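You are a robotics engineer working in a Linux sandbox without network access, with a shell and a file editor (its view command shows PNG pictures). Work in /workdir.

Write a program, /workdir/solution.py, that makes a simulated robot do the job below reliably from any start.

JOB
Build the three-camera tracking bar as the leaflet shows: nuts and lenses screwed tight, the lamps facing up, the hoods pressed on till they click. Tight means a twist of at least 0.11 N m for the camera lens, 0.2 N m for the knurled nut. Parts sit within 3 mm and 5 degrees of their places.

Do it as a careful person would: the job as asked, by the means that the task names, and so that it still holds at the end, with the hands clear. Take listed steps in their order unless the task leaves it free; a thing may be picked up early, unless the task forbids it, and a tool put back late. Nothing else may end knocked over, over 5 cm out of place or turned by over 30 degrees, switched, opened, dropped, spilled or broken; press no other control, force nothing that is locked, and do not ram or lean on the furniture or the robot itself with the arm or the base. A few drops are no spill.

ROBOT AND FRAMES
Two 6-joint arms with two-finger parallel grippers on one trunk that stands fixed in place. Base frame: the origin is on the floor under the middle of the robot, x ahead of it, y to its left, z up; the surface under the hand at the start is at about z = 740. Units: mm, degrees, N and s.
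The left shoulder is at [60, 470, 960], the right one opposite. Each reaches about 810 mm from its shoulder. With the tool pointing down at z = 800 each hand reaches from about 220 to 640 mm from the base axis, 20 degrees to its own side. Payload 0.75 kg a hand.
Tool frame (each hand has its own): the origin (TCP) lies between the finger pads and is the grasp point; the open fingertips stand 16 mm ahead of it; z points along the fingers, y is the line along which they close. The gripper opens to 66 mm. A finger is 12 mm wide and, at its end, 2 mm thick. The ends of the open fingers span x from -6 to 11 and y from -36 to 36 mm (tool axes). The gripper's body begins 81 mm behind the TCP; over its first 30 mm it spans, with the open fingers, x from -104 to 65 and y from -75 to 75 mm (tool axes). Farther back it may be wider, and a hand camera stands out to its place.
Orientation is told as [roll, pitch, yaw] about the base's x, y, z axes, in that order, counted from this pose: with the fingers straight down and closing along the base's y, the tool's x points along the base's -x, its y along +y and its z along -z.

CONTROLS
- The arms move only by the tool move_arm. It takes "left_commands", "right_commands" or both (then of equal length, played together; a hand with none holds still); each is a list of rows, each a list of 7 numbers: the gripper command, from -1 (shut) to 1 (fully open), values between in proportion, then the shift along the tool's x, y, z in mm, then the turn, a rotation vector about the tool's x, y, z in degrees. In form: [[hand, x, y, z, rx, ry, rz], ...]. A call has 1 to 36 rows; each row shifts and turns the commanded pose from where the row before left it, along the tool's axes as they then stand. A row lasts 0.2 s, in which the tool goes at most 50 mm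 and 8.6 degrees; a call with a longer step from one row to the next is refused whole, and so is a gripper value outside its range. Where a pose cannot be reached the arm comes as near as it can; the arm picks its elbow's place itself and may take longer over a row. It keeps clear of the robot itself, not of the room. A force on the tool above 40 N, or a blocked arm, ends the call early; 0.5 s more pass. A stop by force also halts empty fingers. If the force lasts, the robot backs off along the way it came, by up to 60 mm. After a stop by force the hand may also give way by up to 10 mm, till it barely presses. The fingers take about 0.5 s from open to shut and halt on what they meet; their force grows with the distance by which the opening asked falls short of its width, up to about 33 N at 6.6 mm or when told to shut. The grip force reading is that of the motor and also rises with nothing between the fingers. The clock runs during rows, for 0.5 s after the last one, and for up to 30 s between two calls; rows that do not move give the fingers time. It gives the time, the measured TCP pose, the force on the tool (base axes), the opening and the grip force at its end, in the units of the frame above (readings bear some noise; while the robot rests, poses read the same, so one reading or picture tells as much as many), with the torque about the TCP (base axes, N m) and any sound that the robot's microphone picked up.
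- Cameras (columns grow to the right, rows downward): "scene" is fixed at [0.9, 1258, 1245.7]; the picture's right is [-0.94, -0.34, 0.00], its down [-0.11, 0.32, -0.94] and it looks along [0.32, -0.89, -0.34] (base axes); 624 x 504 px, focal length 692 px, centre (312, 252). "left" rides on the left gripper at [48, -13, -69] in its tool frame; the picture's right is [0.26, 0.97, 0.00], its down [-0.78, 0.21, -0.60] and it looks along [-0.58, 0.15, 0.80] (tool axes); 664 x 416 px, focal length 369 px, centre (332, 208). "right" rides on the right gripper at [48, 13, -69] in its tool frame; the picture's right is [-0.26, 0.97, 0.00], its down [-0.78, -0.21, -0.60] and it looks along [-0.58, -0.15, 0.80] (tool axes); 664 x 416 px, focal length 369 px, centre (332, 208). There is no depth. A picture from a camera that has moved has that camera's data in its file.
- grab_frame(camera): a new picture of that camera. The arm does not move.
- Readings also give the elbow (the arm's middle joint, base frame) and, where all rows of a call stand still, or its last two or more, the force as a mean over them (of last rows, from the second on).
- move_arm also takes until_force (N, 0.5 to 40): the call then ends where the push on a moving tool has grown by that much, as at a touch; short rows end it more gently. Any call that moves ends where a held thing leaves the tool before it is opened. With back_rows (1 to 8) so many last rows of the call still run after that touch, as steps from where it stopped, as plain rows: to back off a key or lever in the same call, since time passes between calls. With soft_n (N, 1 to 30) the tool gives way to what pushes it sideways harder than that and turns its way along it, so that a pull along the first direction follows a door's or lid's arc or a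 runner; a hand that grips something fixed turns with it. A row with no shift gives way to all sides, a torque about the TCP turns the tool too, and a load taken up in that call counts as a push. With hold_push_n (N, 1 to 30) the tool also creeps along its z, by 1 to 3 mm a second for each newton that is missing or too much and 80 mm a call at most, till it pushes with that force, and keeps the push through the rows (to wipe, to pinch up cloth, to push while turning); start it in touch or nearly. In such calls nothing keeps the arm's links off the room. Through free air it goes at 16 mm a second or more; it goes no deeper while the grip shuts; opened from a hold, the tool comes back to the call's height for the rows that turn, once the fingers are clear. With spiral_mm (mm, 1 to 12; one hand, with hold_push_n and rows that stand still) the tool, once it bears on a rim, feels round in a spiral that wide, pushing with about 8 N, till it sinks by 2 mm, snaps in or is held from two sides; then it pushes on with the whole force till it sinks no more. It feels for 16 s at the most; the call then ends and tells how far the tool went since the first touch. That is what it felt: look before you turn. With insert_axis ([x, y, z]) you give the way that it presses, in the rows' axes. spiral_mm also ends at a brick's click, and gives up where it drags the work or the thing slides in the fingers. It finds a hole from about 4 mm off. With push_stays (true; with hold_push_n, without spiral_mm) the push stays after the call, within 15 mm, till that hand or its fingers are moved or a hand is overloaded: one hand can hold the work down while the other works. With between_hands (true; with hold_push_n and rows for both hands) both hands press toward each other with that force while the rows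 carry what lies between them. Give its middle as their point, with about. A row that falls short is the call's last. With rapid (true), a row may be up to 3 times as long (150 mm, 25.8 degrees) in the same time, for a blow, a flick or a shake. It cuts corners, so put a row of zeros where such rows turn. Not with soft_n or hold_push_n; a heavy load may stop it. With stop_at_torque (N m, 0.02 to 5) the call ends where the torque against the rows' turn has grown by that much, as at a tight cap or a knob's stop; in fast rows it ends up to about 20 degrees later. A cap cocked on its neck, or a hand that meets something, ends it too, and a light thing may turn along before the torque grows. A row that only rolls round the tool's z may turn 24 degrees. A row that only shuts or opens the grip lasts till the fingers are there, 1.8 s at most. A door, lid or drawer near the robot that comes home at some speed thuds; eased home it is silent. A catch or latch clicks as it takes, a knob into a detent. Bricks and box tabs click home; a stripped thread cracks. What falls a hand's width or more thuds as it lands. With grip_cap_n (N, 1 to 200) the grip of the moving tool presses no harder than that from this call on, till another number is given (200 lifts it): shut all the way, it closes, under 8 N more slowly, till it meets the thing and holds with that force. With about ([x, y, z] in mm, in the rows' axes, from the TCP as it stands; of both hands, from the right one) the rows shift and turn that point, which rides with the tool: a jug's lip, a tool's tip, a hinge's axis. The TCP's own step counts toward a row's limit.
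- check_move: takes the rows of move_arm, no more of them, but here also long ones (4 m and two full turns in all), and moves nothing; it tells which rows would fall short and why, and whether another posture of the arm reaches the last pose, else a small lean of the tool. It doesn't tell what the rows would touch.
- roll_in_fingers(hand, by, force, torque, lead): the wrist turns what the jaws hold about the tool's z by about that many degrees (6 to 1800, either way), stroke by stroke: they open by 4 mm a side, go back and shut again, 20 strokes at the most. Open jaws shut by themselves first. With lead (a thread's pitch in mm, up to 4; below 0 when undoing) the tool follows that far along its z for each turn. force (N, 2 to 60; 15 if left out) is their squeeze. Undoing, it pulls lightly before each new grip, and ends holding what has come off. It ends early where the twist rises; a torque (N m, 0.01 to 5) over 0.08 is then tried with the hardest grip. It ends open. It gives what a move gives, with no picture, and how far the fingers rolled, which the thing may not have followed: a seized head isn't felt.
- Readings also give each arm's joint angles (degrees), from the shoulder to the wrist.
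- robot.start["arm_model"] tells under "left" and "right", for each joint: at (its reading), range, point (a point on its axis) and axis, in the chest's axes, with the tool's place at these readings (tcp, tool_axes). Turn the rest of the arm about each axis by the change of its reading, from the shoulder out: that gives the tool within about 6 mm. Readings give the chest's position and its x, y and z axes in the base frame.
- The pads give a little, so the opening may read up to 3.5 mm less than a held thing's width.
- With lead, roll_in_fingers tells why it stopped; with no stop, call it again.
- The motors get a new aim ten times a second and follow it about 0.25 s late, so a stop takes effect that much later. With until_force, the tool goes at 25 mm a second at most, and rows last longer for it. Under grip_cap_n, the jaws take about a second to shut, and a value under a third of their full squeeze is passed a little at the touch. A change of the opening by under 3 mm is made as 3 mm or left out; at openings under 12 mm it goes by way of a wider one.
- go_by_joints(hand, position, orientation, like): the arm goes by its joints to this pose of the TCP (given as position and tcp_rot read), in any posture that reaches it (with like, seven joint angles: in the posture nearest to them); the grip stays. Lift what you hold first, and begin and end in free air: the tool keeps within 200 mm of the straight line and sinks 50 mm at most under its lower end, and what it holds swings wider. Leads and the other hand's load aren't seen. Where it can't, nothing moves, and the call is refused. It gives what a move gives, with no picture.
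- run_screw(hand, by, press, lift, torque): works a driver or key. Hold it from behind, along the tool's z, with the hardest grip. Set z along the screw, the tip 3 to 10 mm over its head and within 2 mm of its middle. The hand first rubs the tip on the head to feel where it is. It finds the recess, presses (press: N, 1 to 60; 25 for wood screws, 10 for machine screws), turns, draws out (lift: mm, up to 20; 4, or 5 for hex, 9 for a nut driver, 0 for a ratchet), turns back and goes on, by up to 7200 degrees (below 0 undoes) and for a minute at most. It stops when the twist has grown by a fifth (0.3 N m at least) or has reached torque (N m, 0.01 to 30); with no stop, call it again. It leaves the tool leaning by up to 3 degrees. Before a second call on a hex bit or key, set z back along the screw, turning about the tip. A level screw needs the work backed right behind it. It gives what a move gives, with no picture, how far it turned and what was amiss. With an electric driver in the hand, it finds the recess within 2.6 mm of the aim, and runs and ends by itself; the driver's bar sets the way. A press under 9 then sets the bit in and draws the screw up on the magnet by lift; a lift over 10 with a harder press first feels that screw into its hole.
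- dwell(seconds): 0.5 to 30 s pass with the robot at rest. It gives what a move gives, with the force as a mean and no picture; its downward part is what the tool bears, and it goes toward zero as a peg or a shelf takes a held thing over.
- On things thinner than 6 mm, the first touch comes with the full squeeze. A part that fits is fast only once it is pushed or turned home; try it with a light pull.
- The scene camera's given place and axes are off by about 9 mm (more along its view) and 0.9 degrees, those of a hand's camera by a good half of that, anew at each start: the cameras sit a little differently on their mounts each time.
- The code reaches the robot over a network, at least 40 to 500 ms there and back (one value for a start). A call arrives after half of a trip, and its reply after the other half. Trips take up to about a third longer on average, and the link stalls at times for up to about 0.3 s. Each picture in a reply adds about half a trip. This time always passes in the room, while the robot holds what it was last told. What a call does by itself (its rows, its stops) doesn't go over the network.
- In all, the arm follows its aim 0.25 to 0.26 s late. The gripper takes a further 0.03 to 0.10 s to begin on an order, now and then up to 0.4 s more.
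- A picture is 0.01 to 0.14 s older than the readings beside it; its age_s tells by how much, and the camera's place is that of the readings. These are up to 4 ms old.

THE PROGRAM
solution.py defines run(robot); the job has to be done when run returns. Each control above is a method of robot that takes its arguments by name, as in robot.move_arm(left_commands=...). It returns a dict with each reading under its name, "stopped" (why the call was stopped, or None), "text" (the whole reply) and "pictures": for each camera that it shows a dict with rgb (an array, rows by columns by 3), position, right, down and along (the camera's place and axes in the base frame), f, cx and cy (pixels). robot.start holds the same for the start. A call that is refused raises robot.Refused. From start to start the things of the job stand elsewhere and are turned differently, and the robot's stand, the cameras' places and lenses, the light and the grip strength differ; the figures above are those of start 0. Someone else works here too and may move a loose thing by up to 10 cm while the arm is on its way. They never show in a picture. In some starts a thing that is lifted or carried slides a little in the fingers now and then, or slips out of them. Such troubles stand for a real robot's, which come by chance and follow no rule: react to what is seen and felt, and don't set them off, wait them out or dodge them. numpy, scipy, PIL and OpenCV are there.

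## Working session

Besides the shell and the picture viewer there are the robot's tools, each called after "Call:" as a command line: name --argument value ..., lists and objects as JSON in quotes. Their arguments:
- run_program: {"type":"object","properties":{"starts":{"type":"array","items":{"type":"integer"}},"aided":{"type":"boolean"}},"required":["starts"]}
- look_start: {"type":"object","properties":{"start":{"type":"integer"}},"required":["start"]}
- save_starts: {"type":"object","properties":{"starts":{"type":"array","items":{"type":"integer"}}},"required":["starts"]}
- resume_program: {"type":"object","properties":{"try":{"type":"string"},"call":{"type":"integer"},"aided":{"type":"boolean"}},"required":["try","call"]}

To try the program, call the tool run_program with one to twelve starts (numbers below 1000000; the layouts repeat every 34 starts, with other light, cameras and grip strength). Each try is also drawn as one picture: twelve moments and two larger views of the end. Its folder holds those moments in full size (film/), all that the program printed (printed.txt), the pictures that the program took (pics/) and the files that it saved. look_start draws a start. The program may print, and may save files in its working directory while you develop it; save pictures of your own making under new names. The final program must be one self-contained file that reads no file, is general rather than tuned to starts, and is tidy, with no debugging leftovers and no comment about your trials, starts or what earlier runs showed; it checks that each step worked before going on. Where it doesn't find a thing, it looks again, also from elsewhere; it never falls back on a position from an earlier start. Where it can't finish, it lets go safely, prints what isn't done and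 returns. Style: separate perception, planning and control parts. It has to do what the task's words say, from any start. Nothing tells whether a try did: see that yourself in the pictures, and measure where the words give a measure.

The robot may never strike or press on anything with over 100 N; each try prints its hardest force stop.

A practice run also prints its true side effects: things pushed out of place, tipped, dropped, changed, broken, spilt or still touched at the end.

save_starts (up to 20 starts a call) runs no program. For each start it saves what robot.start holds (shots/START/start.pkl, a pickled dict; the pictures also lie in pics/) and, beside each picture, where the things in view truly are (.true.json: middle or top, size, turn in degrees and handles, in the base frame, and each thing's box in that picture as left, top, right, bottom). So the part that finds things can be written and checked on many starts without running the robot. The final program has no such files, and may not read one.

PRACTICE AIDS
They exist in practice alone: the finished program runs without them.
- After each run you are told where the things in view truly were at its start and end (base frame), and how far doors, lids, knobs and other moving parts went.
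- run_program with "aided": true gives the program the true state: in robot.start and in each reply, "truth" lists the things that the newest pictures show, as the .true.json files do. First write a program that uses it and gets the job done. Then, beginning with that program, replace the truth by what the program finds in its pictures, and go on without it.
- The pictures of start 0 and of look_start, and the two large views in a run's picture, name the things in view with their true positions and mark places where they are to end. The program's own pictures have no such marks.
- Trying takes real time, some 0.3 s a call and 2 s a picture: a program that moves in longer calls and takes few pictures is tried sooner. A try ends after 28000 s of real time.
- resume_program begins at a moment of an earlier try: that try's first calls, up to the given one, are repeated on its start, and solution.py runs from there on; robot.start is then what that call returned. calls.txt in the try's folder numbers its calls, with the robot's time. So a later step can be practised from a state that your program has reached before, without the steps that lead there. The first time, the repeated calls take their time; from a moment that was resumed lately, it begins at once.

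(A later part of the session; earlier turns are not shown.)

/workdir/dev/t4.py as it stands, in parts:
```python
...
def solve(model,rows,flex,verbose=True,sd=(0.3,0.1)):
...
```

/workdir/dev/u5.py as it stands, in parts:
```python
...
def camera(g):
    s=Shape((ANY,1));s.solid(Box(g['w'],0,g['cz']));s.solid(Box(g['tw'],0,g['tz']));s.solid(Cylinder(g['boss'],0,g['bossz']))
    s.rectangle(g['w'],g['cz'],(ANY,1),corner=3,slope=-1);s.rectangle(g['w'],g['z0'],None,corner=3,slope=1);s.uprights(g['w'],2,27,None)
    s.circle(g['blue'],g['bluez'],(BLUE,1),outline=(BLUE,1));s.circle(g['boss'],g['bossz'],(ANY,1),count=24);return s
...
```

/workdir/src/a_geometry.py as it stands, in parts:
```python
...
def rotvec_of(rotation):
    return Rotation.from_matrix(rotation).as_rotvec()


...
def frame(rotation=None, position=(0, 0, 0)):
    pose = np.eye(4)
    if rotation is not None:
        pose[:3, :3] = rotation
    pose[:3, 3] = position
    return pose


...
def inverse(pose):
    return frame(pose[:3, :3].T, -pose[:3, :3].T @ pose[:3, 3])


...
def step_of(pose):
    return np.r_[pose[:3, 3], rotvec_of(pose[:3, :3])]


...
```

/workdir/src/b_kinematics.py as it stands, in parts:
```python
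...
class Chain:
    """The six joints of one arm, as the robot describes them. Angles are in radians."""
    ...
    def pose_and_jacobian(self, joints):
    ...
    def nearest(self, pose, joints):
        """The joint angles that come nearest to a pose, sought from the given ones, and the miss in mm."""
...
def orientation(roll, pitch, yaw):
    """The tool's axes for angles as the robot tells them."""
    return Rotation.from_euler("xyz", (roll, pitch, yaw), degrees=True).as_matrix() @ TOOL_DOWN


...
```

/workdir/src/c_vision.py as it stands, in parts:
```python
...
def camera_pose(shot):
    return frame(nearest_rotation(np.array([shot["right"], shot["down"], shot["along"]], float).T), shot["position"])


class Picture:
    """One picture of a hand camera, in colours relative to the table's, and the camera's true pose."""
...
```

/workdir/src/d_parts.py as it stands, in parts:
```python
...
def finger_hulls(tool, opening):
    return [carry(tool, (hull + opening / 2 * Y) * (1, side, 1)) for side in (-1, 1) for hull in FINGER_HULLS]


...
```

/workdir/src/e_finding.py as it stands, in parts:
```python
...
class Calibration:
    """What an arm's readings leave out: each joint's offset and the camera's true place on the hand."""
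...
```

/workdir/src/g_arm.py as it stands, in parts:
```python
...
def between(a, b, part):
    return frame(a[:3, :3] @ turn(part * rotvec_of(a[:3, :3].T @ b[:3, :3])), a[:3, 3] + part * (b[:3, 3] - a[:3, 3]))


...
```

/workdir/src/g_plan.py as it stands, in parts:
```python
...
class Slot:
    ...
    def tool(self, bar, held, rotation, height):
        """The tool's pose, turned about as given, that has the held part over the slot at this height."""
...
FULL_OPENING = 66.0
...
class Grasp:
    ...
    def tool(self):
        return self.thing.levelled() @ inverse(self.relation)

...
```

```bash
cd /workdir; git --version 2>/dev/null; mv src/g_arm.py backup/g_arm_old.py; cat > src/h_arm.py <<'E'
from g_plan import *
# ======================================================================================
# Control: the arms
# ======================================================================================

ROW_SHIFT, ROW_TURN, ROW_ROLL, ROWS_PER_CALL = 46.0, 8.0, 23.9, 36
FRICTION_BAND = np.radians([0.33, 0.62, 0.36, 0.08, 0.03, 0.1])       # how far each joint trails its aim
STIFFNESS = np.degrees([1200, 3600, 3300, 1200, 1200, 500])           # of each joint, N mm per radian
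FULL_GRIP = 200


class Setback(Exception):
    """A step did not go as planned; the job looks again and tries anew."""


def eased(length):
    """Fractions of a way that takes length rows at full speed, with a gentle start and end."""
    count = max(2, int(np.ceil(length)) + 3)
    speeds = np.minimum(np.minimum(np.arange(count) + 1.0, np.arange(count, 0, -1) - 0.5) / 2.5, 1.0)
    return np.cumsum(speeds) / speeds.sum()


def rows_between(a, b, speed=ROW_SHIFT, swing=ROW_TURN):
    step = step_of(inverse(a) @ b)
    return max(np.linalg.norm(step[:3]) / speed, np.degrees(np.linalg.norm(step[3:])) / swing)


class Arm:
    """One arm with its hand and camera. Poses are true poses: the calibration is applied here.

    A joint only moves once its aim leads it by more than its friction band, so every move is
    planned as a path of joint angles, one for each row, and each joint's aim is put ahead by that band.
    """

    def __init__(self, rig, side):
        start = rig.robot.start
        self.rig, self.side, self.sign = rig, side, 1 if side == "left" else -1
        self.chain = Chain(start["arm_model"][side], frame(np.transpose(start["chest axes"]), start["chest position"]))
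        self.read(start)
        mount = inverse(self.chain.pose(self.joints)) @ camera_pose(start["pictures"][side])
        self.calibration = Calibration(self.chain, mount)
        self.aim, self.grip = self.joints, FULL_OPENING
        self.load, self.held = None, None        # the part carried, and its pose in the tool frame

    def read(self, reply):
        told = frame(orientation(*reply[self.side + "_tcp_rot"]), reply[self.side + "_position"])
        self.joints = self.chain.nearest(told, self.chain.angles(reply[self.side + "_joint angles"]))[0]
        self.opening = reply[self.side + "_opening"]
        self.twist = -told[:3, 2] @ reply[self.side + "_moment"]

    @property
    def pose(self):
        return self.calibration.tool(self.joints)

    @property
    def jacobian(self):
        return self.chain.pose_and_jacobian(self.joints + self.calibration.offsets)[1]

    def posture(self, pose):
        joints = self.chain.posture(pose)
        return None if joints is None else joints - self.calibration.offsets

    def joints_for(self, pose, near):
        return self.chain.nearest(pose, near + self.calibration.offsets)[0] - self.calibration.offsets

    def look(self):
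        shot = self.rig.robot.grab_frame(camera=self.side)["pictures"][self.side]
        self.joints = self.chain.nearest(camera_pose(shot) @ inverse(self.calibration.given_mount), self.joints)[0]
        return Picture(shot, self.pose @ self.calibration.mount, finger_hulls(self.pose, self.opening))

    # Paths and rows

    def line(self, joints, goal, speed=ROW_SHIFT, swing=ROW_TURN):
        path, start = [joints], self.calibration.tool(joints)
        for part in eased(rows_between(start, goal, speed, swing)):
            path.append(self.joints_for(between(start, goal, part), path[-1]))
        return path[1:]

    def arc(self, start, goal):
        marks = [self.chain.pose(joints) for joints in np.linspace(start, goal, 9)]
        length = 8 * max(rows_between(a, b) for a, b in zip(marks, marks[1:]))
        return [start + part * (goal - start) for part in eased(length)]

    def aims(self, path):
        """The aims that draw the joints along a path against their friction."""
        lead, passed, aims = np.clip(self.aim - self.joints, -FRICTION_BAND, FRICTION_BAND), self.joints, []
        for joints in path:
            moves = np.abs(joints - passed) > np.radians(0.03)
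            lead = np.where(moves, np.sign(joints - passed) * FRICTION_BAND, lead)
            passed = np.where(moves, joints, passed)
            aims.append(joints + lead)
        return aims

    def play(self, aims, **options):
        steps, before = [], self.chain.pose(self.aim)
        for aim in aims:
            pose = self.chain.pose(aim)
            marks = [between(before, pose, part) for part in np.linspace(0, 1, int(rows_between(before, pose, 49, 8.5)) + 2)]
            steps += [step_of(inverse(a) @ b) for a, b in zip(marks, marks[1:])]
            before = pose
        stopped = self.send([(*step[:3], *np.degrees(step[3:])) for step in steps], aims[-1], **options)
        if stopped:
            raise Setback(stopped)

    def send(self, steps, aim, **options):
        """Sends the steps that lead to this aim, and returns why they were stopped, if they were."""
        rows = np.c_[np.full(len(steps), 2 * self.grip / FULL_OPENING - 1), steps].tolist()
        for first in range(0, len(rows), ROWS_PER_CALL):
            stopped = self.rig.move(**{self.side + "_commands": rows[first:first + ROWS_PER_CALL]}, **options)
            if stopped:
                self.aim = self.joints
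                return stopped
        self.aim = aim
        return None

    def follow(self, path, free=True):
        """Goes along a path. In free air no joint then is farther from its aim than its band."""
        self.play(self.aims(path + path[-1:]))
        if free:
            self.aim = self.joints + np.clip(self.aim - self.joints, -FRICTION_BAND, FRICTION_BAND)

    # Moves

    def glide(self, goal, speed=ROW_SHIFT, swing=ROW_TURN, free=True):
        self.follow(self.line(self.joints, goal, speed, swing), free)

    def wrist_step(self, x, y, yaw):
        """The turn of the wrist's joints that shifts the tool sideways and turns it about the vertical."""
        return np.r_[np.zeros(3), np.linalg.lstsq(self.jacobian[[0, 1, 5], 3:], (x, y, yaw), rcond=None)[0]]

    def settle(self, goal, within=0.5, tries=5):
        """Brings the tool to a nearby pose. The big joints move in jerks, so the wrist does the last bit."""
        for _ in range(tries):
            now, jacobian = self.pose, self.jacobian
            gap = np.r_[goal[:3, 3] - now[:3, 3], rotvec_of(goal[:3, :3] @ now[:3, :3].T)]
            step = 0.8 * self.wrist_step(*gap[[0, 1, 5]])
            left = gap - jacobian @ step
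            if abs(left[2]) > 2.5 or np.linalg.norm(left[3:]) > np.radians(0.8):
                step = np.linalg.solve(jacobian, gap)
            elif np.linalg.norm(gap[:2]) < within and abs(gap[5]) < np.radians(0.7 * within):
                return
            length = rows_between(now, self.calibration.tool(self.joints + step), 5, 2) - 1
            self.follow([self.joints + part * step for part in eased(length)])

    def pressing_aim(self, force):
        """The aim at which the tool, held up where it is, pushes straight down with that force."""
        torques = -force * self.jacobian[2]
        return self.joints + torques / STIFFNESS + FRICTION_BAND * np.clip(torques / (60 * force), -1, 1)

    def press(self, force):
        aim = self.pressing_aim(force)
        self.play([self.aim + part * (aim - self.aim) for part in (0.25, 0.5, 0.75, 1, 1)])

    def wiggle(self, force, radius, lever):
        """Feels round for a hole while pressing, and turns to and fro by as much at that lever."""
        aim, angles = self.pressing_aim(force), np.linspace(0, 4 * np.pi, 21)
        sizes = radius * np.minimum(1, np.minimum(angles, angles[::-1]) / 1.5)
        self.play([aim + size * self.wrist_step(np.cos(angle), np.sin(angle), np.sin(2.5 * angle) / lever)
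                   for angle, size in zip(angles, sizes)])

    def relax(self):
        """Takes the push off the tool."""
        self.play([(self.aim + self.joints) / 2, self.joints])

    def roll_to(self, angle, rate=ROW_ROLL, **options):
        """Turns the last joint to this angle in degrees; screwing in lowers it. True if it was stopped."""
        by = np.degrees(self.aim[5]) - angle
        count = int(abs(by) / rate) + 1
        steps = [(0, 0, 0, 0, 0, by / count)] * count + [(0,) * 6]
        return bool(self.send(steps, np.r_[self.aim[:5], np.radians(angle)], **options))

    def open_to(self, opening):
        self.grip = min(opening, FULL_OPENING)
        self.play([self.aim] * 3)

    def close(self, force=FULL_GRIP):
        self.grip = 0.0
        self.play([self.aim] * 5, grip_cap_n=force)


class Rig:
    """The robot with both of its arms, and what its microphone has heard."""

    def __init__(self, robot):
        self.robot, self.heard = robot, ""
        self.arms = Arm(self, "left"), Arm(self, "right")

    def move(self, **arguments):
        try:
            reply = self.robot.move_arm(**arguments)
        except self.robot.Refused as refusal:
            raise Setback(f"a move was refused: {refusal}") from refusal
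        for arm in self.arms:
            arm.read(reply)
        self.heard += " ".join(line for line in reply["text"].splitlines() if line.startswith("heard"))
        return reply["stopped"]
E
grep -h "twist\|^[0-9]" runs/025_start0/out.txt | cut -c1-170 | head -40; ls runs | grep _start0; grep -c twist runs/0[12]*_start0/out.txt
```

```text
0 240.9 stop False j6 -159.1 twist -0.181 F [-5.9  2.5 17.7] at [-1.55 -0.89  3.5 ] 26.4 []
1 266.8 stop False j6 -159.8 twist -0.111 F [-2.5  2.2 -0.5] at [-0.53  0.98 -1.23] 26.7 []
2 284.0 stop False j6 -159.2 twist -0.14 F [-2.7  2.7 -0.3] at [-0.93  0.12 -0.73] 26.7 []
3 306.6 stop True j6 -100.3 twist 0.242 F [ 3.5 -0.1 -0.2] at [0.26 1.1  0.33] 26.7 
0 lag 1.56 twist -0.581 [('cha', [424.0, 107.0, 770.0], -91.0, 0), ('len', [426.0, 267.0, 798.0], 74.0, 1)] []
1 lag 1.65 twist -0.691 [('cha', [424.0, 107.0, 770.0], -91.0, 0), ('len', [426.0, 267.0, 798.0], 74.0, 1)] []
2 lag 1.86 twist -0.63 [('cha', [424.0, 107.0, 770.0], -91.0, 0), ('len', [426.0, 267.0, 798.0], 74.0, 1)] []
3 lag 1.42 twist -0.539 [('cha', [424.0, 107.0, 770.0], -91.0, 0), ('len', [426.0, 267.0, 799.0], 74.0, 1)] []
4 lag 0.81 twist -0.4 [('cha', [424.0, 107.0, 770.0], -91.0, 0), ('len', [426.0, 267.0, 799.0], 74.0, 1)] []
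5 lag 1.28 twist -0.481 [('cha', [424.0, 107.0, 770.0], -91.0, 0), ('len', [426.0, 267.0, 799.0], 74.0, 1)] []
6 lag 1.38 twist -0.629 [('cha', [424.0, 107.0, 770.0], -91.0, 0), ('len', [426.0, 267.0, 799.0], 74.0, 1)] []
7 lag 2.06 twist -0.81 [('cha', [424.0, 107.0, 770.0], -91.0, 0), ('len', [426.0, 267.0, 799.0], 74.0, 0)] []
8 lag 1.15 twist -0.53 [('cha', [424.0, 107.0, 770.0], -91.0, 0), ('len', [426.0, 267.0, 799.0], 74.0, 0)] []
9 lag 1.55 twist -0.591 [('cha', [424.0, 107.0, 770.0], -91.0, 0), ('len', [426.0, 267.0, 799.0], 74.0, 0)] []
10 lag 1.43 twist -0.551 [('cha', [424.0, 107.0, 770.0], -91.0, 0), ('len', [426.0, 267.0, 799.0], 74.0, 0)] []
11 lag 1.28 twist -0.361 [('cha', [424.0, 107.0, 770.0], -91.0, 0), ('len', [426.0, 268.0, 799.0], 75.0, 0)] []
12 lag 1.29 twist -0.47 [('cha', [424.0, 107.0, 770.0], -91.0, 0), ('len', [426.0, 268.0, 799.0], 74.0, 0)] []
13 lag 1.45 twist -0.43 [('cha', [424.0, 107.0, 770.0], -91.0, 0), ('len', [426.0, 268.0, 799.0], 74.0, 1)] []
14 lag 1.37 twist -0.5 [('cha', [424.0, 107.0, 770.0], -91.0, 0), ('len', [426.0, 268.0, 799.0], 74.0, 1)] []
15 lag 1.57 twist -0.53 [('cha', [424.0, 107.0, 770.0], -91.0, 0), ('len', [426.0, 268.0, 799.0], 74.0, 1)] []
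16 lag 0.73 twist -0.22 [('cha', [424.0, 107.0, 770.0], -91.0, 0), ('len', [426.0, 268.0, 799.0], 75.0, 1)] []
17 lag 1.06 twist -0.379 [('cha', [424.0, 107.0, 770.0], -91.0, 0), ('len', [427.0, 268.0, 799.0], 75.0, 1)] []
18 lag 1.3 twist -0.381 [('cha', [424.0, 107.0, 770.0], -91.0, 0), ('len', [427.0, 268.0, 799.0], 75.0, 2)] []
19 lag 0.93 twist -0.308 [('cha', [424.0, 107.0, 770.0], -91.0, 0), ('len', [428.0, 268.0, 799.0], 75.0, 3)] []
003_start0
004_start0
005_start0
016_start0
017_start0
018_start0
019_start0
020_start0
021_start0
022_start0
023_start0
024_start0
025_start0
026_start0
runs/016_start0/out.txt:0
runs/017_start0/out.txt:0
runs/018_start0/out.txt:8
runs/019_start0/out.txt:26
runs/021_start0/out.txt:0
runs/022_start0/out.txt:0
runs/023_start0/out.txt:0
runs/024_start0/out.txt:23
runs/025_start0/out.txt:24
runs/026_start0/out.txt:0
```

```bash
cd /workdir; grep -h "twist\|back" runs/019_start0/out.txt | cut -c1-150 | head -40; grep -h "back" runs/025_start0/out.txt | cut -c1-150; cat runs/019_start0/solution.py | cut -c1-260
```

```text
0 lag 1.19 j6 26.1 twist -0.219 F [ 2.6 -3.   4.2] None [('chassis', [424.0, 108.0, 770.0], -90.0, 0), ('nut', [424.0, 188.0, 792.0], -171.0, 0)] []
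1 lag 1.24 j6 23.1 twist -0.358 F [ 2.1 -2.5  6.1] None [('chassis', [424.0, 108.0, 770.0], -90.0, 0), ('nut', [424.0, 188.0, 792.0], -174.0, 0)] []
2 lag 1.36 j6 20.2 twist -0.379 F [ 2.6 -2.8  4.5] None [('chassis', [424.0, 108.0, 770.0], -90.0, 0), ('nut', [424.0, 188.0, 792.0], -177.0, 0)] []
3 lag 1.39 j6 17.3 twist -0.48 F [ 1.1 -1.8  4.2] None [('chassis', [424.0, 108.0, 770.0], -90.0, 0), ('nut', [424.0, 188.0, 792.0], -180.0, 0)] []
4 lag 1.3 j6 14.2 twist -0.439 F [ 0.1 -1.7  6.6] None [('chassis', [424.0, 108.0, 770.0], -90.0, 0), ('nut', [424.0, 188.0, 792.0], 179.0, 0)] []
5 lag 1.14 j6 11.0 twist -0.399 F [ 1.1 -1.8  4.2] None [('chassis', [424.0, 108.0, 770.0], -90.0, 0), ('nut', [424.0, 188.0, 792.0], 178.0, 0)] []
6 lag 1.14 j6 8.0 twist -0.369 F [-0.6 -0.9  2.5] None [('chassis', [424.0, 108.0, 770.0], -90.0, 0), ('nut', [424.0, 188.0, 792.0], 178.0, 0)] []
7 lag 1.01 j6 4.9 twist -0.371 F [-4.9  1.8  3.7] None [('chassis', [424.0, 108.0, 770.0], -90.0, 0), ('nut', [424.0, 188.0, 792.0], 178.0, 0)] []
8 lag 1.14 j6 2.0 twist -0.33 F [-2.4  0.4  3.6] None [('chassis', [424.0, 108.0, 770.0], -90.0, 0), ('nut', [424.0, 188.0, 792.0], 177.0, 0)] []
9 lag 1.0 j6 -1.1 twist -0.27 F [-3.4  1.7  3.8] None [('chassis', [424.0, 108.0, 770.0], -90.0, 0), ('nut', [424.0, 188.0, 792.0], 177.0, 0)] []
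10 lag 0.9 j6 -4.2 twist -0.25 F [-1.8  1.2  3.9] None [('chassis', [424.0, 108.0, 770.0], -90.0, 0), ('nut', [424.0, 188.0, 792.0], 177.0, 0)] []
11 lag 0.66 j6 -7.5 twist -0.211 F [-2.   1.2  5.1] None [('chassis', [424.0, 108.0, 770.0], -90.0, 0), ('nut', [424.0, 188.0, 792.0], 177.0, 0)] []
12 lag 1.0 j6 -10.1 twist -0.279 F [-0.7 -0.5  4.5] None [('chassis', [424.0, 108.0, 770.0], -90.0, 0), ('nut', [424.0, 188.0, 792.0], 177.0, 0)] []
13 lag 1.36 j6 -12.8 twist -0.349 F [-0.1 -1.   4.6] None [('chassis', [424.0, 108.0, 770.0], -90.0, 0), ('nut', [424.0, 188.0, 792.0], 177.0, 0)] []
14 lag 1.08 j6 -16.0 twist -0.429 F [-0.4 -0.6  5.2] None [('chassis', [424.0, 108.0, 770.0], -90.0, 0), ('nut', [424.0, 188.0, 792.0], 176.0, 0)] []
15 lag 1.57 j6 -18.6 twist -0.507 F [ 2.2 -2.1  8. ] None [('chassis', [424.0, 108.0, 770.0], -90.0, 0), ('nut', [424.0, 188.0, 792.0], 176.0, 0)] []
16 lag 1.71 j6 -21.4 twist -0.548 F [ 0.5 -1.9  7.4] None [('chassis', [424.0, 108.0, 770.0], -90.0, 0), ('nut', [424.0, 188.0, 792.0], 176.0, 0)] []
17 lag 1.24 j6 -24.9 twist -0.462 F [-2.2  0.1  4.8] None [('chassis', [424.0, 108.0, 770.0], -90.0, 0), ('nut', [424.0, 188.0, 792.0], 175.0, 0)] []
18 lag 1.63 j6 -27.5 twist -0.489 F [-2.4  0.6  5.9] None [('chassis', [424.0, 108.0, 770.0], -90.0, 0), ('nut', [424.0, 188.0, 792.0], 175.0, 0)] []
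19 lag 1.07 j6 -31.0 twist -0.215 F [ 2.5 -1.9  7.3] None [('chassis', [424.0, 108.0, 770.0], -90.0, 0), ('nut', [424.0, 188.0, 792.0], 175.0, 0)] []
20 lag 1.44 j6 -33.7 twist -0.336 F [ 0.7 -0.6  8.8] None [('chassis', [424.0, 108.0, 770.0], -90.0, 0), ('nut', [424.0, 188.0, 792.0], 175.0, 0)] []
21 lag 1.36 j6 -36.8 twist -0.312 F [-4.4  2.5  7.6] None [('chassis', [424.0, 108.0, 770.0], -90.0, 0), ('nut', [424.0, 188.0, 792.0], 175.0, 0)] []
22 lag 1.64 j6 -39.5 twist -0.409 F [-3.4  2.8  7.9] None [('chassis', [424.0, 108.0, 770.0], -90.0, 0), ('nut', [424.0, 188.0, 792.0], 174.0, 0)] []
23 lag 1.44 j6 -42.7 twist -0.376 F [-6.3  4.8  5.3] None [('chassis', [424.0, 108.0, 770.0], -90.0, 0), ('nut', [424.0, 188.0, 792.0], 174.0, 0)] []
24 lag 0.87 j6 -46.2 twist -0.333 F [ 0.5 -0.2  9. ] None [('chassis', [424.0, 108.0, 770.0], -90.0, 0), ('nut', [424.0, 188.0, 792.0], 174.0, 0)] []
25 lag 1.19 j6 -48.9 twist -0.523 F [-2.3  1.6  8. ] None [('chassis', [424.0, 108.0, 770.0], -90.0, 0), ('nut', [424.0, 188.0, 792.0], 174.0, 0)] []
    back 0.049 [-2.18  1.52 -6.71]
    back 0.13 [-0.53 -0.02 -0.64]
    back 0.069 [-0.04 -0.28 -0.53]
    back 0.04 [0.46 0.2  0.43]
import sys; sys.path.insert(0,'/workdir/dev')
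from exp import *
def run(robot):
    robot=Rec(robot)
    try:
        rig=restore(robot,'016_start0','018_start0');L,R=rig.arms;a=L;a.aim=a.joints.copy()
        a.set_grip(38);a.glide(moved(a.pose,-8*Z),speed=3);say(a.pose[:3,3]);r=a.set_grip(0,5,grip_cap_n=200);say(a.opening,r['left_finger_force'])
        for k in range(26):
            r=roll(a,3,3,3);pic=a.look()
            say(k,'lag',np.degrees(a.joints[5]-a.aim[5]).round(2),'j6',np.degrees(a.joints[5]).round(1),'twist',round(twist(r,a),3),'F',a.force,r['stopped'],[x for x in brief(robot,'nut','chassis') if x[1][0]>350],[l for l in r['text'].split('\n') if 'sound' i
        shot(pic,'end')
    finally: robot.save()
```

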